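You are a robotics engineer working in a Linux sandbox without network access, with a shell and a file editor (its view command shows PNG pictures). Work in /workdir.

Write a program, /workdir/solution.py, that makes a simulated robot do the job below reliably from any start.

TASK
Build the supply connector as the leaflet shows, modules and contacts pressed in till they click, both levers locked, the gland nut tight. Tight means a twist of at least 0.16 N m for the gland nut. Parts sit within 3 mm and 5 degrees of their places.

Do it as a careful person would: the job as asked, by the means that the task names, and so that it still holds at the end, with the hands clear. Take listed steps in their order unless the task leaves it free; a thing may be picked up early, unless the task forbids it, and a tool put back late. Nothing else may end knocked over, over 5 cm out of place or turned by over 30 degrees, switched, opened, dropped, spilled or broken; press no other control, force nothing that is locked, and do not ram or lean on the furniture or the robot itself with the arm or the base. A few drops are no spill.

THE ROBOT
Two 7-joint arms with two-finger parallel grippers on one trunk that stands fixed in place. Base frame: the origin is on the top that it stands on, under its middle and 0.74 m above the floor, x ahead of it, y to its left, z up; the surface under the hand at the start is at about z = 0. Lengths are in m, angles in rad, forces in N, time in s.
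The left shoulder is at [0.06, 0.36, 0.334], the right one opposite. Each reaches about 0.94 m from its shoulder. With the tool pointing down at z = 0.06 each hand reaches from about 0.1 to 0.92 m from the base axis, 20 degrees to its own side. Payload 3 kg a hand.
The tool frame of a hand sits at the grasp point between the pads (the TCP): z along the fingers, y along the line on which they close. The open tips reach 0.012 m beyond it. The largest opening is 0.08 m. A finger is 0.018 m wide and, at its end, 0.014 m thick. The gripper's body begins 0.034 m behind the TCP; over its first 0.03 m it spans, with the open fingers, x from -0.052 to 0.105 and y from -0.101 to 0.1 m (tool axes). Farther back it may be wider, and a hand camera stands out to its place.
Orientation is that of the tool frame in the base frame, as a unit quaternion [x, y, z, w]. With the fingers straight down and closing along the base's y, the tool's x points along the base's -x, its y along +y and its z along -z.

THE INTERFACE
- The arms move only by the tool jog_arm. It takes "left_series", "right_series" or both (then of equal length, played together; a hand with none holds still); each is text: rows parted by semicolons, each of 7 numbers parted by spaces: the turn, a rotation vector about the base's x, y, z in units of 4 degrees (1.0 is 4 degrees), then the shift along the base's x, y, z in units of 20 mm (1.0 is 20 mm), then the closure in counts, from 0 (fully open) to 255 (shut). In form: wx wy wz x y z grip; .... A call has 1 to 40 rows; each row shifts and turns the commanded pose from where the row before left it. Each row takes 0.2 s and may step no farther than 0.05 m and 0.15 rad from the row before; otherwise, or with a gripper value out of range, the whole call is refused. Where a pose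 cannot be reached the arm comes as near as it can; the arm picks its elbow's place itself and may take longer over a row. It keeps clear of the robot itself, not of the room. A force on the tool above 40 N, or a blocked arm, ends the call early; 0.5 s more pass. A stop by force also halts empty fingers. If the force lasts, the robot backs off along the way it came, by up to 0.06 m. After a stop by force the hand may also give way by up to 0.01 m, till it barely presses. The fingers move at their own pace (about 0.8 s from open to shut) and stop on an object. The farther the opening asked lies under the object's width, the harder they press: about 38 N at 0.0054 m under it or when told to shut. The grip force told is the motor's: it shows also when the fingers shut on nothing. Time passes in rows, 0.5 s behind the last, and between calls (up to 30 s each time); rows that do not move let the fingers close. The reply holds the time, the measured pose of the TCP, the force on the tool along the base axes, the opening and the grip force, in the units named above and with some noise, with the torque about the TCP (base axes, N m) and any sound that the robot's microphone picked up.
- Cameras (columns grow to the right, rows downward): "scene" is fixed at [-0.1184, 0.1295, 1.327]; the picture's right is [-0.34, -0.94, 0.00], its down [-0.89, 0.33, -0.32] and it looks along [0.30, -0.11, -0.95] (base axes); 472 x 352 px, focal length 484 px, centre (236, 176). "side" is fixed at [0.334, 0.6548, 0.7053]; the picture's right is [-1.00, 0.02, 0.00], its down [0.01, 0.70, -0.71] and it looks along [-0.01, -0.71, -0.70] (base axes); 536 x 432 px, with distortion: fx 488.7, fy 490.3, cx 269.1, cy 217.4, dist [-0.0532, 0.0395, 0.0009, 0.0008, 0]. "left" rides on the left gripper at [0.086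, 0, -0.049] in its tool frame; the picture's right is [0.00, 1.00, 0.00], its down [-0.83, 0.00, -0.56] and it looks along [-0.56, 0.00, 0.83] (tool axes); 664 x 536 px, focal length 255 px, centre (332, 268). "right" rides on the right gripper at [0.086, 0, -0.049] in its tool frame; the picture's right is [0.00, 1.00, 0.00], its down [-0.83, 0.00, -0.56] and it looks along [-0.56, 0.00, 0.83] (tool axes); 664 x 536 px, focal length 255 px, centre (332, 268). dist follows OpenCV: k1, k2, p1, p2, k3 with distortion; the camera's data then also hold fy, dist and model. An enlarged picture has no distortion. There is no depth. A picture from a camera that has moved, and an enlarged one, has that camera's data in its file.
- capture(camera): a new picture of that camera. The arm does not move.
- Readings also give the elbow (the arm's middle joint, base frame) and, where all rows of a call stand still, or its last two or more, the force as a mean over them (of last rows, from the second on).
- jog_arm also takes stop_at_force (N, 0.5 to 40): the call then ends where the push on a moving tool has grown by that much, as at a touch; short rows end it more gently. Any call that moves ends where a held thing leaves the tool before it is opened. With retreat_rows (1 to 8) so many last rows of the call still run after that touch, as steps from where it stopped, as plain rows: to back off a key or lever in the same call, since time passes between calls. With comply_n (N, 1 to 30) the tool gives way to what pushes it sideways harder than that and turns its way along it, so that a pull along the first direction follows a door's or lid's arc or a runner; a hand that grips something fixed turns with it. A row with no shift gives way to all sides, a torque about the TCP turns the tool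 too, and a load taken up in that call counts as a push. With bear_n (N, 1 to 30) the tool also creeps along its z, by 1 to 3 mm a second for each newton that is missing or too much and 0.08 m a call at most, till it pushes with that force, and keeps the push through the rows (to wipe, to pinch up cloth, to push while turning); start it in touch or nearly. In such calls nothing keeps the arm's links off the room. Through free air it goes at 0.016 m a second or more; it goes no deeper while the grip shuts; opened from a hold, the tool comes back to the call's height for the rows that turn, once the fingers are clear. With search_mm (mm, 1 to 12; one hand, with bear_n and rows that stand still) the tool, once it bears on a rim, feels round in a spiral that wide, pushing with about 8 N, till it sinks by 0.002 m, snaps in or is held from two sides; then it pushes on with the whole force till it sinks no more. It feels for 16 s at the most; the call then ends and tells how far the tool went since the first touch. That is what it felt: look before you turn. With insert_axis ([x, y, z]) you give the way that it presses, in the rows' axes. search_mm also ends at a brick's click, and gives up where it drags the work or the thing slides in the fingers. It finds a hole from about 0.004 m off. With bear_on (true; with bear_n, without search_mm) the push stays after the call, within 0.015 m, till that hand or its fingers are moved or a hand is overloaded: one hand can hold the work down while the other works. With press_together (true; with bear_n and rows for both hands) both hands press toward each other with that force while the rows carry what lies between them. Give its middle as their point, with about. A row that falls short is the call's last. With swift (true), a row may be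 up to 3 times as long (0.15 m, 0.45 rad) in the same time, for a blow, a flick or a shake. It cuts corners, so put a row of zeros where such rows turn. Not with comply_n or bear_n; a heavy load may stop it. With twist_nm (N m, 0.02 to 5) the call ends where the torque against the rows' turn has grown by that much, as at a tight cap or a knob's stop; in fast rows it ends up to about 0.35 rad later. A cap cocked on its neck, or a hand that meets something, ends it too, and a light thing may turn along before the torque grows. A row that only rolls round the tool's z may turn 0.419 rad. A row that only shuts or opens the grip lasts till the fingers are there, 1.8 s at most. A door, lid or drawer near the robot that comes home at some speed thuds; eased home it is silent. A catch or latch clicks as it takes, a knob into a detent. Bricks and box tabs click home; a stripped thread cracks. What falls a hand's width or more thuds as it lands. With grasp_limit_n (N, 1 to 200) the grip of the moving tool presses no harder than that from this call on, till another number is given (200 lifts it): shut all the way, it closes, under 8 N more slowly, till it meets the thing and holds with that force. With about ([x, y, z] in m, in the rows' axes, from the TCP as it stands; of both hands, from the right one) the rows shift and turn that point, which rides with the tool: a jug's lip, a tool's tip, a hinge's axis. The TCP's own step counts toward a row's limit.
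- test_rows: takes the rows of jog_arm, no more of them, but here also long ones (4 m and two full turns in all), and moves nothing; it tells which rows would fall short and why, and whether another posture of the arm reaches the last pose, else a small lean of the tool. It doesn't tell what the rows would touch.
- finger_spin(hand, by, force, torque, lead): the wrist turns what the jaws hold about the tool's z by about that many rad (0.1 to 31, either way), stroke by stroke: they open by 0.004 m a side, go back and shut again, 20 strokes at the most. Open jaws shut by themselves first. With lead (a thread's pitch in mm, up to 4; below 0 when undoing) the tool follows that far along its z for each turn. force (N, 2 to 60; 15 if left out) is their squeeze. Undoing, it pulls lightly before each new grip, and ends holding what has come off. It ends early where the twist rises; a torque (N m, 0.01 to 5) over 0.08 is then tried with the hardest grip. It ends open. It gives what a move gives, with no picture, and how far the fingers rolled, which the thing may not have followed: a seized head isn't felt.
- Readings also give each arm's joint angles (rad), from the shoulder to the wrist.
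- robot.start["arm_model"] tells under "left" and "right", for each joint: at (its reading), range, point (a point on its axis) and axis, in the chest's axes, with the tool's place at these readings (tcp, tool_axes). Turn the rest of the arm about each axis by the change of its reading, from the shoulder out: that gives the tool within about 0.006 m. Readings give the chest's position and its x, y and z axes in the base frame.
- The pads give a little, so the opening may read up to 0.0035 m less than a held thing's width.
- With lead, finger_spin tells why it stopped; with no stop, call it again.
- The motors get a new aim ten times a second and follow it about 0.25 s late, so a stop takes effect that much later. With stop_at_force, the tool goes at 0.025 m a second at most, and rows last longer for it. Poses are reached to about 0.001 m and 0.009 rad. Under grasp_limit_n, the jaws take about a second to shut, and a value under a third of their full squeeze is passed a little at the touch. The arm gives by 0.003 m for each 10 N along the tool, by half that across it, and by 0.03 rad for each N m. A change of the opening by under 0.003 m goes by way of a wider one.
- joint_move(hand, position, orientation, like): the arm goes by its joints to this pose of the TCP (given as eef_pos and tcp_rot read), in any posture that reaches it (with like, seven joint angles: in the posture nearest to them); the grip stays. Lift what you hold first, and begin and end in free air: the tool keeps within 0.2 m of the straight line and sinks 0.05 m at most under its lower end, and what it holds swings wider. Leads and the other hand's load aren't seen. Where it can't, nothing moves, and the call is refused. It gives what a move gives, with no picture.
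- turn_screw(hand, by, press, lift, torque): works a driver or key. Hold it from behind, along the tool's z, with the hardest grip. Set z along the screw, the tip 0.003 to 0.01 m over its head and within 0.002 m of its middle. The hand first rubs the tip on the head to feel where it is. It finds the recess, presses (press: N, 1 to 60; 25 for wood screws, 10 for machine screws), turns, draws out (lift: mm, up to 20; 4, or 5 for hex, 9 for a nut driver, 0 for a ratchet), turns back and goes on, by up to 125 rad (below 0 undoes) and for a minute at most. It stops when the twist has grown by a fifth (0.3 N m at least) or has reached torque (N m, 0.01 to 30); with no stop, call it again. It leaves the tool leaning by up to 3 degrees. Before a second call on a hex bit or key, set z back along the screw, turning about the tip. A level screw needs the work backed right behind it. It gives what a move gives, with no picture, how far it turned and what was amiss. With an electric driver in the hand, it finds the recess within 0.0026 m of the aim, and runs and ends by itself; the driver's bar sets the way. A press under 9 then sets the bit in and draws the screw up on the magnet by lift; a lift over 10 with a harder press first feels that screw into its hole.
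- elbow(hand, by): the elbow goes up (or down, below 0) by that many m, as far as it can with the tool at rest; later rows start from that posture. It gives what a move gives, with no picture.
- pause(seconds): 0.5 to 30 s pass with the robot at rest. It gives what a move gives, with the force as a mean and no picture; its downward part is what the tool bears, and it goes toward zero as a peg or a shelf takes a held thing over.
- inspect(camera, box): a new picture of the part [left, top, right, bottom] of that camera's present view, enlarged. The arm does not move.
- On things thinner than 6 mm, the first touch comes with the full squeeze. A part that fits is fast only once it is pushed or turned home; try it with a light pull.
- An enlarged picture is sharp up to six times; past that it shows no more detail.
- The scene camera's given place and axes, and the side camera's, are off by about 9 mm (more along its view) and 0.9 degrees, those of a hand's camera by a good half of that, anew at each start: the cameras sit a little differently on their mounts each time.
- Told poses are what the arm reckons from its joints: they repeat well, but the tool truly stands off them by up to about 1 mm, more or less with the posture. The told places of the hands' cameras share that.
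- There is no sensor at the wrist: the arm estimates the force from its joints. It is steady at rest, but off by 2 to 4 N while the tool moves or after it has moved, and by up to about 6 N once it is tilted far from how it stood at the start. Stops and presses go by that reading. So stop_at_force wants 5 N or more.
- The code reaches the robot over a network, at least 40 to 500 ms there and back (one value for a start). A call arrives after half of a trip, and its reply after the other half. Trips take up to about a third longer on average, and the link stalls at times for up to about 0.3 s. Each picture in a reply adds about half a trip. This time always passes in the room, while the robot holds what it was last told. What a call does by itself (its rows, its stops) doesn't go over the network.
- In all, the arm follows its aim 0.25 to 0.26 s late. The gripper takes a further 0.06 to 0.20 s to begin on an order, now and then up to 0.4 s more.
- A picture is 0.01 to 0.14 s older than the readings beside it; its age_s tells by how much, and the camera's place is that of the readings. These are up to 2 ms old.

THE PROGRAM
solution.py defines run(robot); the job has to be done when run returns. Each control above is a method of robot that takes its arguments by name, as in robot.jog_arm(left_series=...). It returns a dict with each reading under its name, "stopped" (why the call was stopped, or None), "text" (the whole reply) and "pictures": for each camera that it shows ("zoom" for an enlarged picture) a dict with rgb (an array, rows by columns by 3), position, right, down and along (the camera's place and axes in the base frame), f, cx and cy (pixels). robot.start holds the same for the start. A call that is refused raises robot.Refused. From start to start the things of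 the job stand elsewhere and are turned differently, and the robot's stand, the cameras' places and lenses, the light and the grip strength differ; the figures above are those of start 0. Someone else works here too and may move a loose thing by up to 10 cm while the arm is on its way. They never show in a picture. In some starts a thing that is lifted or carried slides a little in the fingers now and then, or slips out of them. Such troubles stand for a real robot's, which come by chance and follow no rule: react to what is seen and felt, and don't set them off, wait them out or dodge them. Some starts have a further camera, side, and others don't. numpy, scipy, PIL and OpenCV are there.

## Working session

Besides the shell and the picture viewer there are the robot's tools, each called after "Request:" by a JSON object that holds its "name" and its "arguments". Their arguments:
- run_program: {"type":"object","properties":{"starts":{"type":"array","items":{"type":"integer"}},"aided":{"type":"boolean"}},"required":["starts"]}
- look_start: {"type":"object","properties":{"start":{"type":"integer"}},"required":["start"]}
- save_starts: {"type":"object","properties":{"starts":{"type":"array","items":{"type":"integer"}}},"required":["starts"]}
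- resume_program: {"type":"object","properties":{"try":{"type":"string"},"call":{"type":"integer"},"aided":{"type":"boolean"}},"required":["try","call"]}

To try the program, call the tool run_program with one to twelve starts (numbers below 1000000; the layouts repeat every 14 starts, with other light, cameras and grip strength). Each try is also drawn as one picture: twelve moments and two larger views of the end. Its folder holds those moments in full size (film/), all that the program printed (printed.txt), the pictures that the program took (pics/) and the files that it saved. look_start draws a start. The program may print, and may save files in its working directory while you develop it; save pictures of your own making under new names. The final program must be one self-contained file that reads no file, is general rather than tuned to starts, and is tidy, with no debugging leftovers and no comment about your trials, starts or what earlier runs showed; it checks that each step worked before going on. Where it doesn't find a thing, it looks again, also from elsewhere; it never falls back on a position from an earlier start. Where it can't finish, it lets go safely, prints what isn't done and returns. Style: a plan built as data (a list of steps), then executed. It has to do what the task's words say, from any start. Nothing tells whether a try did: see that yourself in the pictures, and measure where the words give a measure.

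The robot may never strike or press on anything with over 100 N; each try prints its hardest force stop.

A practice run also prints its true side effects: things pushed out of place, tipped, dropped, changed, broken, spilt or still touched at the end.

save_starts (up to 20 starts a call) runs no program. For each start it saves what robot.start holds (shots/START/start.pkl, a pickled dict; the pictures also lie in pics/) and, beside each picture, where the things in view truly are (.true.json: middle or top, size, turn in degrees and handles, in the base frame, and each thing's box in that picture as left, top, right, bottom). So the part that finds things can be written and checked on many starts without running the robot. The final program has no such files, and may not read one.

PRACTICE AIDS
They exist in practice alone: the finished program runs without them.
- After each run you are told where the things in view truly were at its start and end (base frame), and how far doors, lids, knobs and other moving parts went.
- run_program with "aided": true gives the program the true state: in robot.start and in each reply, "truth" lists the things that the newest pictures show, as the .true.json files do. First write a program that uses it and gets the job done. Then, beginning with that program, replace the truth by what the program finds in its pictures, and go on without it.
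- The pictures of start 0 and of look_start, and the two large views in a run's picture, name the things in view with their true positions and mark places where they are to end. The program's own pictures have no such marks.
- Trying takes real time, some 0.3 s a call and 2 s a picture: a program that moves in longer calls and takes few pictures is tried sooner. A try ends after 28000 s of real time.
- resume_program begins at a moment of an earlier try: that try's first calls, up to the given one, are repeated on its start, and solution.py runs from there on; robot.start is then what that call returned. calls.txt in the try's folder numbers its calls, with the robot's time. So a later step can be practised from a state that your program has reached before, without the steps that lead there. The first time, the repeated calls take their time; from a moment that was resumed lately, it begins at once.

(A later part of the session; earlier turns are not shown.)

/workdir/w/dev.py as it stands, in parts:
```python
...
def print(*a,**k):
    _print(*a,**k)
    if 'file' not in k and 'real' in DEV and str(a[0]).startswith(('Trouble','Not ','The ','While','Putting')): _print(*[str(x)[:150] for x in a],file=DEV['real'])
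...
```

View /workdir/w/v.png

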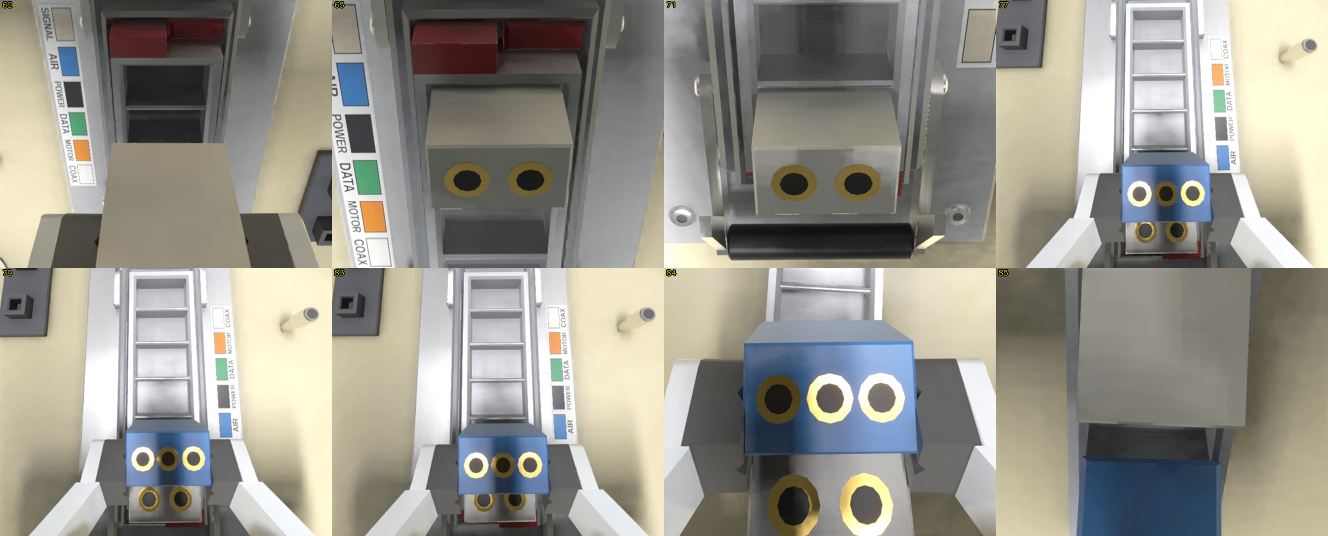

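```bash
cd /workdir; cat src/h_grasps.py; sed -n 1,75p src/e_paths.py; sed -n 150,180p src/c_parts.py
```

```text
# ------------------------------------------------------------------ grasps

HOVER = 0.055
LEANS = np.radians([0, 15, 30, 35, 40, 45, 50, 60, 75, 90, 105, 120, 130, 135, 140, 145, 150, 165, 180])
PLAYS = np.array([16, 10, 6, 4]) * MM      # by how much the fingers open wider than a part that they take
LETTING_GO = 4 * MM


def spots(xs, ys, zs, cost=lambda x, y, z: 0):
    return [(x, y, z, cost(x, y, z)) for x, y, z in product(xs, ys, zs)]


# For each kind: closing lines, each with the width and with places for the middle of the pads and their costs.
# All is in mm and in the part's axes.
GRIPS = {
    "frame": [(X, 38.6, spots([0], range(-56, 57, 14), (20, 22, 9), lambda x, y, z: abs(y) / 30 + abs(z - 20) / 5)),
              (Y, 43.2, spots([0], [0], [19], lambda x, y, z: 3))],
    "module": [(X, 30, spots([0], (-5.5, 0, 5.5), (10, 20, 27, 32), lambda x, y, z: abs(y) / 5 + abs(z - 27) / 6)),
               (Y, 18, spots((-6, 0, 6), [0], (10, 20, 30), lambda x, y, z: 2 + abs(x) / 6)),
               (Z, 36, spots([0], (-5.5, 5.5), [18]))],
    "contact": [(X, 11, spots([0], (0, -4, 4, -6, 6, -8, 8), (24, 28, 32), lambda x, y, z: y * y / 16 + abs(z - 28) / 6)),
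                (X, 8, spots([0], (-7, 7, -9, 9), [5], lambda x, y, z: 9)), (Z, 34, spots((-5.5, -8), [0], [17]))],
    "gasket": [(X, 57.2, spots([0], range(-20, 21, 10), (9.5, 10.5), lambda x, y, z: abs(y) / 10 + z - 9.5)),
               (Y, 5.2, spots((-10, 0, 10), (-79.5, 79.5), [10.5], lambda x, y, z: 3 + abs(x) / 10)),
               (X, 5.2, spots((-26, 26), (-30, 0, 30), [10.5], lambda x, y, z: 3 + abs(y) / 30))],
    "hood": [(X, 55.4, spots([0], range(-36, 37, 12), [52], lambda x, y, z: abs(y) / 10)),
             *[(rot(Z, yaw * DEG) @ X, 27.8, spots([0], [0], (77, 80), lambda x, y, z: z / 3 - 23)) for yaw in range(0, 180, 30)]],
    "plug": [(X, 18.8, spots([0], (-5, 0, 5), (12, 18, 23), lambda x, y, z: abs(y) / 2.5 + abs(z - 23) / 6)),
             (Z, 24, spots([-3], [0], [12]))],
    "nut": [(X, 34, spots([0], (-5, 0, 5), (8, 11.5, 14), lambda x, y, z: abs(y) / 2 + abs(z - 11.5) / 3)),
            (Y, 39.3, spots([0], [0], [9], lambda x, y, z: 4)), (Z, 26, spots([0], [0], [13]))],
}


@dataclass
class Grasp:
    tool: Pose          # in the part's axes
    width: float
    cost: float = 0.0
    openings: tuple = (0, np.inf)       # between which the fingers get past the part


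@dataclass
class Goals:
    """Poses that a part may be brought to, each with a surcharge, and the height from which it comes down to them."""
    poses: list
    surcharges: np.ndarray
    approach: float


@dataclass(frozen=True)
class Nudge:
    """By how much the hand stands off a grasp where there is no room for it; the closing fingers bring the part along."""
    skew: float = 0.0       # about the vertical
    offset: float = 0.0     # along the closing line
    leeway: float = 0.0     # how much of the safety margin round the hand's body is given up

    def apply(self, p, R):
        R = rot(Z, self.skew) @ R
        return p + R[..., 1] * self.offset, R

    def tool(self, pose):
        return Pose(*self.apply(pose.p, pose.R))


NUDGES = sorted((Nudge(skew * DEG, offset * MM, leeway * MM)
                 for skew, offset, leeway in product((0, 17, -17, 30, -30), (0, 12, -12, 26, -26), (0, 4))),
                key=lambda nudge: (nudge.leeway, abs(nudge.skew) + 30 * abs(nudge.offset)))


@dataclass
class Pick:
    """How a hand takes a part."""
    hand: str
    grasp: Grasp
    nudge: Nudge
    pose: Pose          # the part's, among those in which it looks the same
    opening: float
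    postures: np.ndarray


@cache
def grasps(kind):
    """The grasps in which the hand's body keeps off the part, the cheapest first."""
    def gap(tool, spheres):
        return (SHAPES[kind].solids.distance(tool(spheres[:, :3])) - spheres[:, 3]).min()

    found = []
    for line, width, places in GRIPS[kind]:
        by_the_ends = line is Z
        leans = np.unique([LEANS, -LEANS]) if SHAPES[kind].symmetry or not by_the_ends else [0]
        for (*spot, cost), lean, closing in product(places, leans, (line, -line)):
            along = rot(line, lean) @ (X if by_the_ends else -Z)
            tool = Pose(np.array(spot) * MM - along * PAD_MIDDLE, np.c_[np.cross(closing, along), closing, along])
            openings = [opening for opening in width * MM + PLAYS if all(
                gap(backed(tool, back), finger_spheres(opening)) > 0.7 * MM for back in (0, 8 * MM, 16 * MM))]
            if openings and gap(tool, HAND_SPHERES) > 2 * MM:
                widest = WIDEST if openings[0] == width * MM + PLAYS[0] else openings[0]
                found.append(Grasp(tool, width * MM, cost + (6 if by_the_ends else 3 * abs(lean)), (openings[-1], widest)))
    return sorted(found, key=lambda grasp: grasp.cost)


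def twins(thing, pose):
    """The poses in which a thing looks the same; a round one has its x level in the first."""
    if thing.shape.symmetry == 0:
        pose = pose * Pose(R=rot(Z, np.arctan2(-pose.R[2, 0], pose.R[2, 1] + 1e-9)))
    angles = np.linspace(0, 2 * np.pi, thing.shape.symmetry or 24, endpoint=False)
    poses = look_alikes(thing.shape, pose) if thing.kind in ("gasket", "plug") else [pose]
    return [pose * Pose(R=rot(Z, angle)) for pose in poses for angle in angles]


def backed(tool, distance=HOVER):
    return tool.shifted(-tool.R[:, 2] * distance)


def room_costs(space, options, poses, play, nudge=None):
    """What it costs for want of room to use each grasp (rows) on a part at each of some poses; inf if it can't be.

    The hand leaves straight up. To take a part (with a nudge, which may be none at all) it comes along its fingers.
    """
    part_p, part_R = np.array([pose.p for pose in poses]), np.array([pose.R for pose in poses])
    p = part_p + np.einsum("kij,nj->nki", part_R, [grasp.tool.p for grasp in options])
    p, R = (nudge or Nudge()).apply(p, part_R @ np.array([grasp.tool.R for grasp in options])[:, None])
    wider, leeway = (play + 2 * abs(nudge.offset), nudge.leeway) if nudge else (play, 0)
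    checks = [(0, 0, wider), (0.4 * HOVER, 0, LETTING_GO)] + [(0, 0.4 * HOVER, wider), (0, HOVER, wider)] * bool(nudge)
    widths = np.array([[grasp.width] for grasp in options])
    possible = np.array([[not nudge or grasp.openings[0] <= grasp.width + wider <= grasp.openings[1]] for grasp in options])
    slack = np.where(possible & (R[..., 2, 2] < -0.4) & (np.abs(R[..., 2, 1]) < 0.4), ROOMY, -1)
    for width, (up, back, extra) in product(np.unique(widths), checks):
        rows = (widths == width) & (slack > 0)
        if rows.any():
            there = space.tool_slack(p[rows] + Z * up - R[rows][..., 2] * back, R[rows], width + extra, leeway)
            slack[rows] = np.minimum(slack[rows], there)
    return np.where(slack > 0, MM / (np.abs(slack) + MM) + 4 * np.abs(R[..., 2, 1]) + 1 + R[..., 2, 2], np.inf)


def handiest(cell, space, tools, costs, approach=None, start=None):
    """Cost and number of the best of some tool poses that an arm can come to, and its postures on the way there.

    It comes down from a height, or else along its fingers.
    """
    best = np.inf, None, None
    for k in np.argsort(costs)[:24]:
        if costs[k] < best[0] - 0.5:
            way = [tools[k].shifted(Z * (approach or HOVER))] + [backed(tools[k])] * (approach is None)
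            q, cost = cell.ranked(space.hand, *space.postures_along([tools[k], *way]), start)
            if len(q) and costs[k] + 0.5 * cost[0] < best[0]:
                best = costs[k] + 0.5 * cost[0], k, q
    return best


def plan_pick(cell, thing, goals, nudge=Nudge()):
    """The handiest way to take a thing so that it can be brought to one of some goals; None if there is none."""
    starts, random = twins(thing, thing.pose), np.random.default_rng(cell.tries)
    spaces = {hand: cell.space(hand, [thing], other_at_rest=True) for hand in HANDS}
    whims = dict(zip(HANDS, random.uniform(0, max(cell.tries - 1, 0), 2)))
    plays = PLAYS[:2] if nudge.skew else PLAYS
    best_cost, best, options = np.inf, None, grasps(thing.kind)
    for first in range(0, len(options), 40):
        batch = [grasp for grasp in options[first:first + 40] if grasp.cost < best_cost - 1.5]
        if not batch:
            break
        taking = np.stack([room_costs(spaces["left"], batch, starts, play, nudge) + 0.7 * k
                           for k, play in enumerate(plays)], 2)
        usable = np.flatnonzero(np.isfinite(taking).any((1, 2)))
        if not len(usable):
            continue
        batch, taking = [batch[n] for n in usable], taking[usable]
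        leaving = room_costs(spaces["left"], batch, goals.poses, LETTING_GO) + goals.surcharges
        own = [grasp.cost for grasp in batch] + random.uniform(0, max(cell.tries - 1, 0), len(batch))
        least = own + taking.min((1, 2)) + leaving.min(1)
        for n, hand in product(np.argsort(least)[:12], HANDS):
            if least[n] + whims[hand] < best_cost - 1.5:
                grasp, space = batch[n], spaces[hand]
                tools = [nudge.tool(pose * grasp.tool) for pose in starts]
                cost, k, q = handiest(cell, space, tools, taking[n].min(1), start=REST_POSTURE)
                if cost < np.inf:
                    tools = [pose * grasp.tool for pose in goals.poses]
                    cost += own[n] + whims[hand] + handiest(cell, space, tools, leaving[n], goals.approach, q[0])[0]
                if cost < best_cost:
                    opening = grasp.width + plays[taking[n, k].argmin()] + 2 * abs(nudge.offset)
                    best_cost, best = cost, Pick(hand, grasp, nudge, starts[k], opening, q)
    DEBUG("pick", thing.name, best and (best.hand, show(best.grasp.tool), round(best.opening * 1e3), round(best_cost, 1), nudge))
    return best


def plan_delivery(cell, hand, goals):
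    """The number of the best goal for the part as it sits in the fingers, and the postures above it; or Nones."""
    thing, held = cell.loads[hand]
    space, grasp = cell.space(hand), Grasp(held.inv(), max(cell.opening(hand), thing.width))
    space.load = space.load[:0]
    costs = room_costs(space, [grasp], goals.poses, LETTING_GO)[0] + goals.surcharges
    return handiest(cell, space, [pose * grasp.tool for pose in goals.poses], costs, goals.approach)[1:]


def ways_to_lie(thing):
    """The attitudes in which a part may be put down, the most useful first."""
    if thing.kind == "contact":
        return [ON_FACE, np.eye(3)]
    return [np.eye(3), *SORTS[thing.kind].tumbles, UPSIDE_DOWN]


def free_spots(cell, thing):
    """Goals for putting a thing down on open bench."""
    solids = cell.solids([thing]) + FEET + STAND + COLUMNS
    places = np.array(list(product(np.arange(0.2, 0.49, 0.02), cell.housing.p[1] + np.arange(-0.44, 0.45, 0.02), [0.004])))
    room = solids.distance(places, 0.2) - thing.shape.radius
    merit = np.minimum(room, 0.08) - 0.04 * np.linalg.norm(places - thing.middle, axis=1)
    poses, surcharges = [], []
    for _ in range(4):
        k = merit.argmax()
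        for (rank, attitude), yaw in product(enumerate(ways_to_lie(thing)), np.arange(12) * 30 * DEG):
            for spin in (0, np.pi) if attitude[2, 2] < 0.9 else (0,):
                pose = resting(thing.shape, rot(Z, yaw) @ attitude @ rot(Z, spin)).shifted(places[k] * [1, 1, 0])
                if solids.distance(pose(thing.shape.skin), 0.02).min() > 8 * MM:
                    poses += [pose.shifted(Z * drop * MM) for drop in (0, 4)]
                    surcharges += [5 * rank + 20 * (0.08 - merit[k]) + drop for drop in (0, 4)]
        merit = merit - 0.05 * (np.linalg.norm(places - places[k], axis=1) < 0.12)
    return Goals(poses or [thing.pose], np.array(surcharges or [0.0]), HOVER)


# ------------------------------------------------------------------- paths

JOINT_WEIGHT = np.array([1.0, 1.0, 0.8, 1.0, 0.5, 0.5, 0.3])
ROOMY = 0.03


def sphere_gap(a, radii_a, b, radii_b):
    """Smallest gap between two sets of spheres, for each of a number of postures."""
    squares = (a ** 2).sum(-1)[..., None] + (b ** 2).sum(-1)[..., None, :] - 2 * a @ np.swapaxes(b, -1, -2)
    return (np.sqrt(np.maximum(squares, 0)) - radii_a[:, None] - radii_b).min((-1, -2))


class Space:
    """What one arm has to keep clear of. A slack is the room left beyond the safety margin, up to ROOMY."""

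    def __init__(self, hand, things, other_arm, opening, load=None):
        self.hand, self.other_arm, self.opening = hand, other_arm, opening
        self.things = things
        self.load = np.zeros((0, 4)) if load is None else load

    def solid_slack(self, solids, centres, radii, margin):
        return (solids.distance(centres, radii.max(initial=0) + margin + ROOMY) - radii - margin).min(-1, initial=ROOMY)

    def tool_rules(self, opening=None, leeway=0.0):
        """Solids, the spheres on the hand that keep off them, and the margin between the two."""
        fingers = finger_spheres(self.opening if opening is None else opening)
        whole = np.r_[HAND_SPHERES, fingers]
        return ((COLUMNS, whole, 34 * MM - leeway), (self.things, np.r_[fingers, self.load], 0.7 * MM),
                (self.things, HAND_SPHERES, 3 * MM - leeway), (FEET + STAND, np.r_[whole, self.load], 6 * MM))

    def tool_slack(self, p, R, opening=None, leeway=0.0):
        """The slack of the hand at some poses; where it is below zero, it is not reckoned to the end."""
        slack = np.full(p.shape[:-1], ROOMY)
        R = np.broadcast_to(R, slack.shape + (3, 3))
        for solids, spheres, margin in self.tool_rules(opening, leeway):
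            rows = slack > 0
            there = self.solid_slack(solids, carried(spheres, p[rows], R[rows]), spheres[:, 3], margin)
            slack[rows] = np.minimum(slack[rows], there)
        return slack

    def arm_slacks(self, q):
        centres = arm_spheres(link_frames(self.hand, q))
        links, outer, moving = (LINK_OF > 0) & (LINK_OF < 6), (LINK_OF > 1) & (LINK_OF < 6), LINK_OF > 0
        inner, far = LINK_OF < 2, LINK_OF > 3
        return [self.solid_slack(self.things, centres[:, links], LINK_RADII[links], 22 * MM),
                self.solid_slack(STAND, centres[:, outer], LINK_RADII[outer], 30 * MM),
                self.solid_slack(FEET, centres[:, outer], LINK_RADII[outer], 40 * MM),
                sphere_gap(centres[:, moving], LINK_RADII[moving], self.other_arm, LINK_RADII) - 40 * MM,
                sphere_gap(centres[:, inner], LINK_RADII[inner], centres[:, far], LINK_RADII[far]) - 27 * MM,
                (joint_room(q) - 0.04) * 0.2]

    def slacks(self, q):
        """For each posture (rows), its slack by each of the rules for the arm and the hand."""
        p, R = tool_frames(self.hand, q)
        of_hand = [self.solid_slack(solids, carried(spheres, p, R), spheres[:, 3], margin)
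                   for solids, spheres, margin in self.tool_rules()]
        return np.stack(self.arm_slacks(q) + of_hand, 1)

    def postures_along(self, poses):
        """Postures at the last of some poses from which straight moves pass through them all, and their slack."""
        q = postures(self.hand, poses[0], 60)
        slack = np.full(len(q), ROOMY)
        for pose in [poses[0], *stages(poses)]:
            if len(q):
                q, arrived = follow(self.hand, q, pose)
                slack = np.minimum.reduce([slack, *self.arm_slacks(q)])
                q, slack = q[arrived & (slack > 0)], slack[arrived & (slack > 0)]
        return q, slack


def between(a, b, share):
    return Pose(a.p + (b.p - a.p) * share, turn(turn_of(b.R @ a.R.T) * share) @ a.R)

    return Pose(R=rot(Z, LEVERS[name])) * Pose([0, 60 * MM, 23 * MM], rot(X, angle)) * ROLLER


SHAPES = {
    "housing": housing_shape(),
    "lever": lever_shape(),
    "frame": frame_shape(),
    "module": module_shape(),
    "beige module": module_shape(6, 3, 0.9),
    "blue module": module_shape(3, 1, 2.5),
    "green module": module_shape(4, 2, 1.15),
    "orange module": module_shape(3, 2, 1.55),
    "white module": module_shape(2, 1, 3.05),
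    "black module": Shape(block(15, 9, (0, 36)), np.r_[cuboid(15, 9, (1, 36)), outline((2, 13), 5.5, 36),
                                                        outline((-13, -2), 5.5, 36)]),
    "contact": Shape(post(5.5, (16, 33.2)) + post(4.5, (16, 34)) + post(4, (1, 16)) + post(2.8, (0, 16)),
                     np.r_[polygon(3.65, 34, 12), polygon(5.5, 33, 16), polygon(5.5, 16, 16), polygon(4, 1.2, 12)],
                     ((5.5, 16, 33), (4, 1.2, 16)), 0),
    "gasket": Shape(walls((28.6, 82.1), (23.4, 76.9), (0, 6)),
                    np.r_[cuboid(28.6, 82.1, (0, 6)), outline(23.4, 76.9, 4.6), outline(23.4, 76.9, 1.4)]),
    "hood": hood_shape(),
    "plug": Shape(post(9.4, (0, 23.5)), np.r_[polygon(9.4, 1.2), polygon(9.4, 22.6), polygon(8, 24)],
                  ((9.4, 2, 22),), 0),
    "nut": nut_shape(),
    "rack": rack_shape(),
    "rest": Shape(block(40, (47, 57), (0, 10)) + block(40, (-57, -47), (0, 10)) + block(6, 47, (0, 4)),
                  np.r_[cuboid(40, (47, 57), (0, 9.5)), cuboid(40, (-57, -47), (0, 9.5)), outline(6, 47, 4)[1::2]]),
    "tray": Shape(block(75, 115, (0, 4)) + walls((75, 115), (71, 111), (0, 12)),
                  np.r_[cuboid(75, 115, (0, 12)), outline(71, 111, 12), outline(71, 111, 4)]),
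    "leaflet": leaflet_shape(),
}
```

```bash
cd /workdir; cat src/b_kin.py | sed -n 60,143p; cat src/g_find.py
```

```text
               wrist + axes[5] @ WRIST]
    return [(p * MIRROR[hand], R * MIRROR[hand][:, None]) for p, R in zip(origins, axes)]


def tool_frames(hand, q):
    p, R = link_frames(hand, q)[-1]
    return p, R * MIRROR[hand]


def postures(hand, tool, count=90, last_joint=None):
    """Joint angles that put the tool at a pose, for a spread of angles of the last joint."""
    mirror = MIRROR[hand]
    q7 = np.linspace(JOINT_LOW[6], JOINT_HIGH[6], count) if last_joint is None else last_joint
    R6 = (tool.R * np.outer(mirror, mirror)) @ rot(Z, -q7)
    back = np.einsum("nji,nj->ni", R6, SHOULDER - tool.p * mirror + R6 @ WRIST)
    upper, fore = np.linalg.norm(UPPER_ARM), np.linalg.norm(FOREARM)
    cos_elbow = ((back ** 2).sum(1) - upper ** 2 - fore ** 2) / (2 * upper * fore)
    q4 = np.arccos(np.clip(cos_elbow, -1, 1)) + np.arctan2(*UPPER_ARM[::2]) - np.arctan2(*FOREARM[::2])
    seen = -(rot(Y, -q4) @ UPPER_ARM + FOREARM)
    sin_q5 = -back[:, 1] / seen[:, 0]
    valid = (np.abs(cos_elbow) < 1) & (np.abs(sin_q5) < 1)
    near = np.arcsin(np.clip(sin_q5, -1, 1))
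    found = []
    for q5 in (near, np.copysign(np.pi, near) - near):
        q6 = np.arctan2(seen[:, 0] * np.cos(q5), seen[:, 2]) - np.arctan2(back[:, 0], back[:, 2])
        q6 = (q6 + 1) % (2 * np.pi) - 1
        R3 = R6 @ rot(Y, -q6) @ rot(Z, -q5) @ rot(Y, -q4)
        for sign in (1, -1):
            q1 = np.arctan2(sign * R3[:, 1, 2], sign * R3[:, 0, 2])
            q2 = sign * np.arccos(np.clip(R3[:, 2, 2], -1, 1))
            q3 = np.arctan2(sign * R3[:, 2, 1], -sign * R3[:, 2, 0])
            found.append(np.c_[q1, q2, q3, q4, q5, q6, q7][valid])
    q = np.concatenate(found)
    return q[joint_room(q) > 0]


def joint_room(q):
    return np.minimum(q - JOINT_LOW, JOINT_HIGH - q).min(-1)


def follow(hand, q, tool):
    """Moves postures q (n, 7) as little as possible to a nearby tool pose; also tells which got there."""
    q = q.copy()
    twist = MIRROR[hand].prod()
    for _ in range(6):
        frames = link_frames(hand, q)
        p, R = frames[-1][0], frames[-1][1] * MIRROR[hand]
        error = np.c_[tool.p - p, 0.5 * np.cross(R.transpose(0, 2, 1), tool.R.T).sum(1)]
        axes = np.stack([R_[..., k] for (_, R_), k in zip(frames, (2, 1, 2, 1, 2, 1, 2))], 1) * twist
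        levers = p[:, None] - np.stack([origin for origin, _ in frames], 1)
        jacobian = np.concatenate([np.cross(axes, levers), axes], 2)
        normal = jacobian.transpose(0, 2, 1) @ jacobian + 1e-4 * np.eye(6)
        q += np.clip((jacobian @ np.linalg.solve(normal, error[..., None]))[..., 0], -0.3, 0.3)
    return q, (np.linalg.norm(error[:, :3], axis=1) < MM) & (np.linalg.norm(error[:, 3:], axis=1) < 0.01)


def finger_spheres(opening):
    one = FINGER_SPHERES + [0, opening / 2, 0, 0]
    return np.r_[one, one * [1, -1, 1, 1]]


def carried(spheres, p, R):
    """Centres of spheres that ride on frames p (..., 3), R (..., 3, 3)."""
    return p[..., None, :] + spheres[:, :3] @ np.swapaxes(R, -1, -2)


def arm_spheres(frames):
    """Centres (..., n, 3) of the spheres round an arm's links and, roughly, its hand."""
    return np.concatenate([carried(spheres, p, R) for spheres, (p, R) in zip(LINK_SPHERES, frames)], -2)


def arm_feet():
    feet = Solids()
    for side in (360, -360):
        feet += post(70, (0, 60), (60, side)) + post(60, (0, 145), (60, side))
        feet += block((-95, 82), (side - 95, side + 95), (0, 20))
        feet += block((-85, 30), (side - 65, side + 65), (0, 85))
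    return feet


FEET = arm_feet()
COLUMNS = post(70, (50, 330), (60, 360)) + post(70, (50, 330), (60, -360))     # the robot keeps its hands off these
STAND = (post(48, (0, 90)) + block((-110, 69), 26, (84, 108))
         + Solids([(Pose([-0.085, 0, 0.51], rot(Y, -0.19)), np.array([0.016, 0.016, 0.42]), True)]))


# ---------------------------------------------------------- finding things

CORNERS = np.array(list(product((-1, 1), repeat=3)))


def edge_points(view):
    """Rays through the edges of a picture, each with a second ray one pixel along the edge, and their strengths."""
    image = cv2.GaussianBlur(np.log(view.rgb.astype(np.float32) + 40), (0, 0), 1.1)
    dx, dy = (cv2.Sobel(image, cv2.CV_32F, *order) / 8 for order in ((1, 0), (0, 1)))
    channel = np.hypot(dx, dy).argmax(2)[..., None]
    dx, dy = (np.take_along_axis(change, channel, 2)[..., 0] for change in (dx, dy))
    faint = max(3 * np.median(np.hypot(dx, dy)), 0.008)
    rows, columns = np.nonzero(cv2.Canny(*((change * 20 / faint).astype(np.int16) for change in (dx, dy)), 16, 30,
                                         L2gradient=True))
    pixels, along = np.c_[columns, rows], np.c_[-dy[rows, columns], dx[rows, columns]]
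    contrast = (along ** 2).sum(1)
    rays = view.rays(pixels)
    keep = rays[:, 2] < -0.3 * np.linalg.norm(rays, axis=1)
    tiles, tile_of = np.unique(pixels[keep] // 6, axis=0, return_inverse=True)
    through = view.rays(tiles * 6 + 2.5)
    ends = view.pose.p + through * (0.02 - view.pose.p[2]) / through[:, 2:]
    keep[keep] = ~view.blinds.hide(ends, view.pose.p)[tile_of.ravel()]
    step = along / np.abs(along).max(1, keepdims=True)
    return rays[keep], view.rays(pixels + step)[keep], (contrast / (contrast + (1.5 * faint) ** 2))[keep]


class EdgeMap:
    """For a patch of the bench: how many of some views see a level edge, by height, direction and place."""
    DIRECTIONS = 12
    BORDER = 120    # cells round the patch
    RIM = 18        # cells by which a shape is tried beside a place

    def __init__(self, views, low, high, grain=1.5 * MM):
        self.grain, self.rise = grain, grain * 4 / 3
        self.low = np.array(low) - self.BORDER * grain
        self.size = np.ceil(np.subtract(high, low) / grain).astype(int) + 2 * self.BORDER
        coarse = np.mgrid[:self.size[0]:6, :self.size[1]:6].transpose(1, 2, 0) + 2.5
        places = np.dstack([self.low + coarse * grain, np.full(coarse.shape[:2], 0.02)]).reshape(-1, 3)
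        cover, edges = np.zeros(len(places)), []
        for view in views:
            seen = view.holds(places) & (unit(view.pose.p - places)[:, 2] > 0.3)
            seen[seen] = ~view.blinds.hide(places[seen], view.pose.p)
            cover += seen
            rays, next_rays, strength = edge_points(view)
            slope = rays[:, :2] / rays[:, 2:]
            step = next_rays[:, :2] / next_rays[:, 2:] - slope
            edges.append(np.c_[np.tile(view.pose.p, (len(rays), 1)), slope, step, strength])
        self.edges = np.concatenate(edges)
        cover = cv2.resize(cover.reshape(coarse.shape[:2]), None, fx=6, fy=6)[:self.size[0], :self.size[1]]
        self.cover = cover.astype(np.float32) + 0.1 * min(len(views), 5)
        self.layers = {}

    def forget(self, solids):
        """Drops the edges that are seen on some solids."""
        for eye in np.unique(self.edges[:, :3], axis=0):
            rows = np.flatnonzero((self.edges[:, :3] == eye).all(1))
            ends = np.c_[eye[:2] - self.edges[rows, 3:5] * eye[2], np.zeros(len(rows))]
            ends, end_of = np.unique(np.round(ends / MM) @ [1, 1j, 0], return_inverse=True)
            covered = solids.hide(np.c_[ends.real, ends.imag, 0 * ends.real] * MM, eye, -1.5 * MM)
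            self.edges[rows[covered[end_of]], 7] = 0
        self.edges, self.layers = self.edges[self.edges[:, 7] > 0], {}

    def layer(self, number):
        if number not in self.layers:
            eye, slope, step, strength = np.split(self.edges, (3, 5, 7), axis=1)
            drop = number * self.rise - eye[:, 2:]
            cells = np.round((eye[:, :2] + slope * drop - self.low) / self.grain).astype(int)
            inside = ((cells >= 0) & (cells < self.size)).all(1)
            weight = (strength[:, 0] * np.linalg.norm(step * drop, axis=1) / self.grain)[inside]
            direction = np.arctan2(step[inside, 1], step[inside, 0]) / np.pi * self.DIRECTIONS
            votes = np.zeros((self.DIRECTIONS, *self.size), np.float32)
            for offset in (-1, 0, 1):
                nearest = np.round(direction).astype(int) + offset
                share = np.minimum(weight, 1) * np.clip(1.5 - np.abs(direction - nearest), 0, 1)
                places = np.ravel_multi_index((nearest % self.DIRECTIONS, *cells[inside].T), votes.shape)
                np.add.at(votes.ravel(), places, share.astype(np.float32))
            blurred = np.array([cv2.GaussianBlur(plane, (0, 0), 0.7) for plane in votes]) / self.cover
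            self.layers[number] = (np.sqrt(np.minimum(1.75 * blurred, 1)) * 255).astype(np.uint8)
        return self.layers[number]

    def scores(self, points, directions, window):
        """How well some pieces of edge, given as from the bench's origin, suit each place in a window of cells."""
        total = np.zeros([side.stop - side.start for side in window], np.uint16)
        corners = np.round(points[:, :2] / self.grain).astype(int) + [side.start for side in window]
        planes = np.round(directions / np.pi * self.DIRECTIONS).astype(int) % self.DIRECTIONS
        for (i, j), layer, plane in zip(corners.tolist(), np.round(points[:, 2] / self.rise).tolist(), planes):
            total += self.layer(layer)[plane, i:i + total.shape[0], j:j + total.shape[1]]
        return total * np.float32(1 / 255 / len(points))

    def relief(self, solids):
        """The height of some solids at each place of the patch, in layers; -1 outside it."""
        relief = np.zeros(self.size, np.int32)
        hulls = [pose((polygon(1 / MM, 0, 12)[:, :1] + [Z, -Z] if is_round else CORNERS).reshape(-1, 3) * half)
                 for pose, half, is_round in solids.items]
        for hull in sorted(hulls, key=lambda hull: hull[:, 2].max()):
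            cells = np.round((hull[:, :2] - self.low) / self.grain).astype(np.int32)[:, ::-1]
            if hull[:, 2].min() < 0.08:
                cv2.fillConvexPoly(relief, cv2.convexHull(cells.copy()), round(hull[:, 2].max() / self.rise))
        return np.pad(relief[self.BORDER:-self.BORDER, self.BORDER:-self.BORDER], self.BORDER, constant_values=-1)

    def floors(self, supports=Solids(), others=Solids(), reach=0.0, highest=0.0):
        """For each height that a thing may rest at, the cells that are within reach of such a floor."""
        relief, floors = self.relief(supports), {}
        free = self.relief(others) == 0
        for level in np.unique(relief[(relief >= 0) & (relief * self.rise <= highest)]):
            allowed = free & (ndimage.maximum_filter(relief == level, 2 * round(reach / self.grain) + 1))
            if allowed.sum() > 30:
                floors[level * self.rise] = allowed
        return floors

    def candidates(self, shape, attitude, floors, count, sweep=np.pi):
        """The best places for a shape in an attitude, turned about the vertical by up to a sweep, with their scores.

        A place counts less if the shape fits beside it too, as it does along some longer edge.
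        """
        best, which, poses = np.zeros(self.size, np.float32), np.zeros(self.size, int), []
        points, directions = seen_from_above(shape, resting(shape, attitude))
        if abs(attitude[2, 2]) > 0.99:
            sweep = min(sweep, np.pi / (shape.symmetry or 1000))
        yaws = np.linspace(-sweep, sweep, int(np.ceil(sweep * shape.radius / (1.2 * self.grain))), endpoint=False)
        aside = np.minimum(0.7 * np.ptp(points, axis=0) / self.grain, self.RIM - 1)[:2, None] * [X, Y]
        for height, allowed in floors.items():
            window = ndimage.find_objects(allowed.astype(np.uint8))[0]
            wider = tuple(slice(side.start - self.RIM, side.stop + self.RIM) for side in window)
            start = resting(shape, attitude, height)
            for yaw in yaws:
                scores = self.scores(points @ rot(Z, yaw).T + height * Z, directions + yaw, wider)
                shifts = np.round(np.r_[[0 * X], aside, -aside] @ rot(Z, yaw).T).astype(int) + self.RIM
                own, *beside = (scores[i:i + len(scores) - 2 * self.RIM, j:j + scores.shape[1] - 2 * self.RIM]
                                for i, j, _ in shifts)
                scores = (own - 0.6 * np.maximum.reduce(beside)) * allowed[window]
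                np.copyto(which[window], len(poses), where=scores > best[window])
                np.maximum(best[window], scores, out=best[window])
                poses.append(Pose(R=rot(Z, yaw)) * start)
        peaks = np.argwhere((best == ndimage.maximum_filter(best, 9)) & (best > 0))
        peaks = peaks[np.argsort(-best[tuple(peaks.T)])[:count]]
        return [(best[i, j], poses[which[i, j]].shifted([*self.low + np.array([i, j]) * self.grain, 0]))
                for i, j in peaks]


def seen_from_above(shape, pose, count=70):
    """Evenly spread points on those edges of a shape that show from above, and the directions of the edges there."""
    lines = pose(shape.lines(pose.inv()(10 * Z)))
    span = lines[:, 1] - lines[:, 0]
    reach = np.cumsum(np.hypot(span[:, 0], span[:, 1]))
    marks = (np.arange(8 * count) + 0.5) * reach[-1] / (8 * count)
    line = np.searchsorted(reach, marks)
    points = lines[line, 1] - span[line] * ((reach[line] - marks) / np.hypot(*span[line, :2].T))[:, None]
    solids = shape.solids.placed(pose)
    hidden = sum(solids.hide(points + unit(eye) * 1.5 * MM, eye) for eye in CORNERS[1::2] * [3, 3, 10])
    shown = np.flatnonzero(hidden < 3)
    shown = shown[np.linspace(0, len(shown) - 1, min(count, int(reach[-1] / (2 * MM)))).astype(int)]
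    return points[shown], np.arctan2(span[line[shown], 1], span[line[shown], 0])


def resting(shape, R, height=0.0):
    """The pose of a shape that is turned so, with its middle over the origin and its lowest point at a height."""
    middle = R @ shape.middle
    return Pose([-middle[0], -middle[1], height - shape.solids.placed(Pose(R=R)).lowest()], R)


def in_sight(view, points, solids):
    """Which of some points, close together, a view shows."""
    seen, middle = view.holds(points, 6), points.mean(0)
    if seen.any():
        screens = (solids + view.blinds).near_line(view.pose.p, middle, np.linalg.norm(points - middle, axis=1).max())
        seen &= ~screens.hide(points + unit(view.pose.p - points) * 2 * MM, view.pose.p)
    return seen


def views_of(views, shape, pose, solids, count=6):
    """The views that show most of a shape, one from each place."""
    points, ranking = pose(shape.skin[::len(shape.skin) // 20 + 1]), {}
    for view in views:
        share = in_sight(view, points, solids).mean()
        worth, place = share ** 2 / view.pixel_size(points.mean(0)), tuple(np.round(view.pose.p / 0.02))
        if share > 0.3 and worth > ranking.get(place, (0,))[0]:
            ranking[place] = worth, view
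    return [view for _, view in sorted(ranking.values(), key=lambda entry: -entry[0])[:count]]


def colour_at(views, points, solids):
    """The middling colour of some points, as logarithms of red, green and blue."""
    colours = [view.sample(view.project(points[in_sight(view, points, solids)])) for view in views]
    return np.log(np.median(np.concatenate(colours + [np.full((1, 3), 128)]), axis=0) + 5)


def weigh(views, shape, pose, ways, others):
    """Fits a shape to some views at once, then judges it in each by itself, as every camera is a little off."""
    pose = fit_shape(views, shape, pose, ways, others, 3 * MM, 2).pose
    fits = [fit_shape([view], shape, pose, freedom(view.pose.R.T[:2] * MM), others) for view in views]
    amount = sum(fit.amount for fit in fits)
    return Fit(pose, sum(fit.share * fit.amount for fit in fits) / (amount + 10), amount)


def spot_fixture(views, shape, low, high, heights, grain):
    """The best fit of a large thing that faces the robot somewhere in a patch."""
    edge_map = EdgeMap(views, low, high, grain)
    floors = dict.fromkeys(heights, edge_map.floors()[0])
    ways = freedom([X * 3 * grain, Y * 3 * grain, Z * grain * (len(heights) > 1)], [Z * 3 * DEG])
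    fits = [(score, fit_shape(views_of(views, shape, pose, Solids()), shape, pose, ways, finest=grain, guesses=2))
            for score, pose in edge_map.candidates(shape, np.eye(3), floors, 3, 35 * DEG)]
    return max(fits, key=lambda entry: entry[0] + entry[1].share, default=(0, Fit(Pose(), 0, 0)))[1]
```

```bash
cd /workdir; python - <<'E'
import re,glob
for f in sorted(glob.glob('runs/*/calls.log')):
    L=open(f).read().splitlines()
    for i,l in enumerate(L):
        m=re.match(r'held (.*) moved \[(.*?)\] \[(.*?)\] (\S+) (\S+)',l)
        if m:
            p=[float(x) for x in m[2].split()]; r=[float(x) for x in m[3].split()]
            if max(map(abs,p))>1.8 or max(map(abs,r))>3 or float(m[4])<0.45: print(f[5:-10],L[i-1].strip(),l)
E
sed -n 20,58p src/b_kin.py
```

```text
018_start0 view 18 held beige module moved [-2.9172  0.0989  1.2421] [0.1042 1.6735 0.0419] 0.6048624047259753 137.77696037579983
018_start0 view 22 held blue module moved [-3.1088 -0.6632  1.2889] [-0.2281 -1.5055  0.4723] 0.6002909671023977 138.70035379447575
018_start0 view 25 held blue module moved [ 3.4647 -0.3756 -0.8736] [-0.4435 -1.5571 -1.0399] 0.7805820740587367 105.99535870743686
022_start0 view 29 held blue module moved [-0.4582 -0.15    0.3736] [ 0.0253 -2.6889 -0.1891] 0.41308725019580306 103.5326311250711
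022_start0 view 48 held orange module moved [ 0.6426 -0.6798 -2.0867] [ 0.0856 -4.064  -0.2105] 0.6825458551678687 120.05121634112818
023_start0 view 48 held orange module moved [ 1.0467 -0.4901 -2.5265] [ 0.2988 -4.3892  0.0891] 0.6811994038830722 118.73945695755535
026_start0 view 48 held orange module moved [ 0.6691 -0.5113 -2.1731] [ 0.0606 -4.1703 -0.2432] 0.6768990574629774 119.07763501911133
026_start0 view 60 held white module moved [ 4.3957 -0.0292 -1.1916] [-0.1986 -1.8012  0.1489] 0.3537914095800243 103.0271857777496
026_start0 view 63 held contact moved [ 0.617  -0.3572 -0.9613] [-0.6311 -1.0603 -0.0002] 0.4407401007760335 59.07061116545148
026_start0 view 68 held contact moved [-2.9971 -0.0164 -1.2235] [-0.2102 -1.3238 -0.0089] 0.5586315073187467 32.94985905361244
026_start0 view 71 held contact2 moved [-2.3589  0.5148  0.0426] [-0.4114  3.3681  0.0167] 0.44200053477951273 52.36962263274121
026_start0 view 72 held contact2 moved [ 3.3409 -0.1659 -1.7819] [-0.0296 -5.9948 -0.0119] 0.5228486366203113 50.421895854818885
026_start0 view 74 held contact2 moved [-2.8608 -0.0917  1.593 ] [-0.6267  6.0991 -0.0014] 0.511477368074095 59.772194978258895
026_start0 view 76 held contact2 moved [-5.5066  0.0836 -0.3569] [ 0.5431  0.5976 -0.0388] 0.5470344896861489 31.301444075147156
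026_start0 view 79 held gasket moved [-1.3485  0.8263  4.6001] [ 0.1442 -6.1428  0.0098] 0.09335656948228103 214.0511740064918
026_start0 view 80 held gasket moved [ 5.7035 -0.3797  3.5999] [ 0.2932 -1.4217 -0.0511] 0.2795227456119309 194.93999085182338
027_start0 view 84 held gasket moved [0.3709 0.3941 4.9266] [0.1302 1.0414 0.2403] 0.32208490359643827 232.79549979286182
027_start0 view 85 held gasket moved [ 0.5616 -0.012   0.001 ] [ 0.0206  0.1298 -0.042 ] 0.35329121015744447 215.11966680677938
027_start0 view 87 held gasket moved [-9.1636  0.0011 -0.2459] [ 0.3978 -0.3396  0.0291] 0.31062540532676935 251.5922981562358
027_start0 view 89 held gasket moved [ 1.6166 -0.206  -5.3541] [-0.1217 -0.2808  0.0799] 0.39094190122059774 273.90997539657303
027_start0 view 91 held gasket moved [ 5.2994 -0.3492  3.5373] [ 0.1666 10.3938 -0.0539] 0.4612297561265613 132.8024384381855
030_start0 view 103 held plug moved [ 3.7914 -0.7546 -3.2433] [ -0.0149 -11.4928  -0.0225] 0.18346140760865323 43.940807523230674
030_start0 view 104 held plug moved [ 0.5331 -0.0098  1.3011] [-0.3069 -2.7283 -0.1581] 0.1356177132453832 50.00450434408574
030_start0 view 106 held plug moved [-6.5419  0.1599  3.9704] [-0.2292 -6.0615 -0.0683] 0.19663317726899754 30.834048923798903
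031_start0 view 123 held nut moved [ 3.182  -0.3327 -1.2112] [-1.7755 -1.0715 -0.7422] 0.7430256549937443 119.58050380302743
036_start54 view 62 held beige module moved [ 2.3  0.4 -2.4] [ 0.  -1.  -0.1] 0.61 169
036_start54 view 71 held blue module moved [ 0.4  0.4 -2.3] [ 0.1 -1.   0.1] 0.61 146
036_start54 view 85 held green module moved [ 1.2  0.9 -2.3] [-0.1 -0.7  0.1] 0.64 142
036_start54 view 102 held white module moved [-0.1  0.   0.7] [-0.3  3.1 -0.3] 0.61 117
036_start54 view 106 held first contact moved [ 2.3 -0.  -3.5] [ 0.9 -1.7  0. ] 0.49 50
036_start54 view 115 held second contact moved [ 3.7  1.3 -3.7] [-0.3 -1.6 -0. ] 0.55 50
039_start54 view 124 held gasket moved [-12.3   0.5   9.7] [-0.  -9.8  0.2] 0.67 218
039_start54 view 129 held gasket moved [-3.   0.7  1.1] [0.1 0.2 0.1] 0.64 257
039_start54 view 132 held gasket moved [ 4.5 -0.  -2.5] [-0.1  2.9 -0.2] 0.63 262
039_start54 view 153 held hood moved [ 0.8 -0.  -0.2] [0.1 3.8 0.1] 0.62 242
039_start54 view 157 held hood moved [ 0.6 -0.1 -0.1] [0.2 4.6 0.1] 0.59 227
039_start54 view 164 held hood moved [ 1.   0.1 -0.1] [-0.1  4.3  0. ] 0.63 239
039_start54 view 168 held hood moved [ 0.9 -0.1 -0.2] [-0.  4.  0.] 0.60 227
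039_start54 view 175 held hood moved [ 0.9  0.1 -0.2] [0. 4. 0.] 0.63 240
039_start54 view 179 held hood moved [ 0.9 -0.1 -0.2] [0.  4.3 0. ] 0.65 227
039_start54 view 186 held hood moved [ 1.1  0.  -0.2] [0.2 5.  0.1] 0.66 241
040_start56 view 95 held orange module moved [-1.1  0.  -0.2] [-0.1 -4.7 -0.3] 0.68 88
040_start56 view 108 held first contact moved [ 1.2 -0.4 -1.3] [ 0.1 -1.9  0. ] 0.43 48
040_start56 view 125 held gasket moved [ 4. -0.  0.] [0.2 0.  0. ] 0.62 206
040_start56 view 127 held gasket moved [-3.6  0.  -1.4] [-0.3 -0.2 -0. ] 0.66 215
040_start57 view 98 held white module moved [4.6 0.4 4.9] [-0.  29.3  0. ] 0.59 89
040_start57 view 100 held white module moved [-2.9 -0.2  1.7] [-0.1  0.1  0.1] 0.55 74
040_start57 view 102 held white module moved [ 2.7  0.3 -1.5] [ 0.  -0.1 -0. ] 0.55 82
040_start65 view 103 held white module moved [ 8.3 -0.6  3.6] [ 0.  33.1  0.1] 0.65 81
040_start65 view 105 held white module moved [-4.7  1.1  3.1] [-0.1 -0.3  0. ] 0.62 82
040_start68 view 55 held frame moved [-0.5  0.1  2.4] [-0.3 -1.1  0.1] 0.73 298
040_start68 view 83 held green module moved [-0.1  0.   2.2] [ 0.2 -0.6  0.2] 0.57 147
040_start68 view 85 held green module moved [ 4.3 -0.1  6.3] [-0.6 33.   0.2] 0.62 97
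040_start68 view 87 held green module moved [-2.3  0.2  1.5] [-0.1  0.1  0. ] 0.50 85
def rim(y):
    """Spheres along the rim of the wrist's drum."""
    return np.array([[29 * np.cos(angle), y, 29 * np.sin(angle), 22] for angle in np.arange(6) * 60 * DEG]) * MM


LINK_SPHERES = [
    np.r_[beads((0, 0, -190), (0, -35, -75), 57, 3), beads((0, -70, 0), (0, -40, 0), 60, 2)],
    np.r_[beads((0, 70, 0), (0, 40, 0), 60, 2), beads((0, 35, 75), (0, 0, 160), 57, 3)],
    np.r_[beads((0, 0, -110), (0, 0, -70), 57, 2), beads((42, 35, -35), (82, 55, 0), 57, 2)],
    np.r_[beads((0, -55, 0), (-42, -35, 40), 57, 2), beads((-82, 0, 80), (-82, 0, 120), 57, 2)],
    np.r_[beads((0, 0, -230), (0, 15, -205), 56, 2), beads((0, 62, -170), (0, 92, -60), 36, 5),
          beads((0, 80, 0), (0, 50, 0), 52, 2), rim(104)],
    np.r_[beads((0, 0, 0), (-45, 0, 0), 50, 2), beads((-88, 0, -45), (-88, 0, 25), 48, 3), rim(-36)],
    np.r_[beads((0, 0, -140), (0, 0, -140), 50, 1), beads((0, -72, -115), (0, 72, -115), 33, 4),
          beads((0, -72, -65), (0, 72, -65), 35, 4), beads((-38, 0, -58), (92, 0, -62), 22, 4),
          beads((0, -45, -8), (0, 45, -8), 22, 4)],
]
LINK_OF = np.concatenate([np.full(len(spheres), link) for link, spheres in enumerate(LINK_SPHERES)])
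LINK_RADII = np.concatenate(LINK_SPHERES)[:, 3]
HAND_SPHERES = np.concatenate([
    beads((0, 0, -150), (0, 0, -125), 46, 2), beads((0, -78, -122), (0, 78, -122), 24, 6),
    beads((0, -80, -80), (0, 80, -80), 25, 8), beads((0, -30, -80), (0, 30, -80), 32, 3),
    *[beads((x, -91, -46), (x, 91, -46), 12, 14) for x in (-9, 9)],
    *[beads((-43, y, -68), (-43, y, -51), 11, 2) for y in (-9, 9)],
    beads((35, 0, -86), (70, 0, -72), 9, 3), beads((92, -4, -62), (92, 4, -62), 18, 2)])
FINGER_SPHERES = np.concatenate([
    *[beads((x, y, -2), (x, y, 9), 3.6, 4) for x in (-5.6, 0, 5.6) for y in (3.5, 11)],
    *[beads((x, 13, -8), (x, 20, -21), 5, 4) for x in (-5, 5)], beads((0, 16, -27), (0, 16, -27), 11, 1)])


def link_frames(hand, q):
    """Origins and axes of the six links and the tool for joint angles q (..., 7)."""
    axes, R = [], np.eye(3)
    for joint, axis in enumerate((Z, Y, Z, Y, Z, Y, Z)):
        R = R @ rot(axis, q[..., joint])
        axes.append(R)
    shoulder = np.broadcast_to(SHOULDER, q.shape[:-1] + (3,))
    elbow = shoulder + axes[2] @ UPPER_ARM
    wrist = elbow + axes[3] @ FOREARM
```

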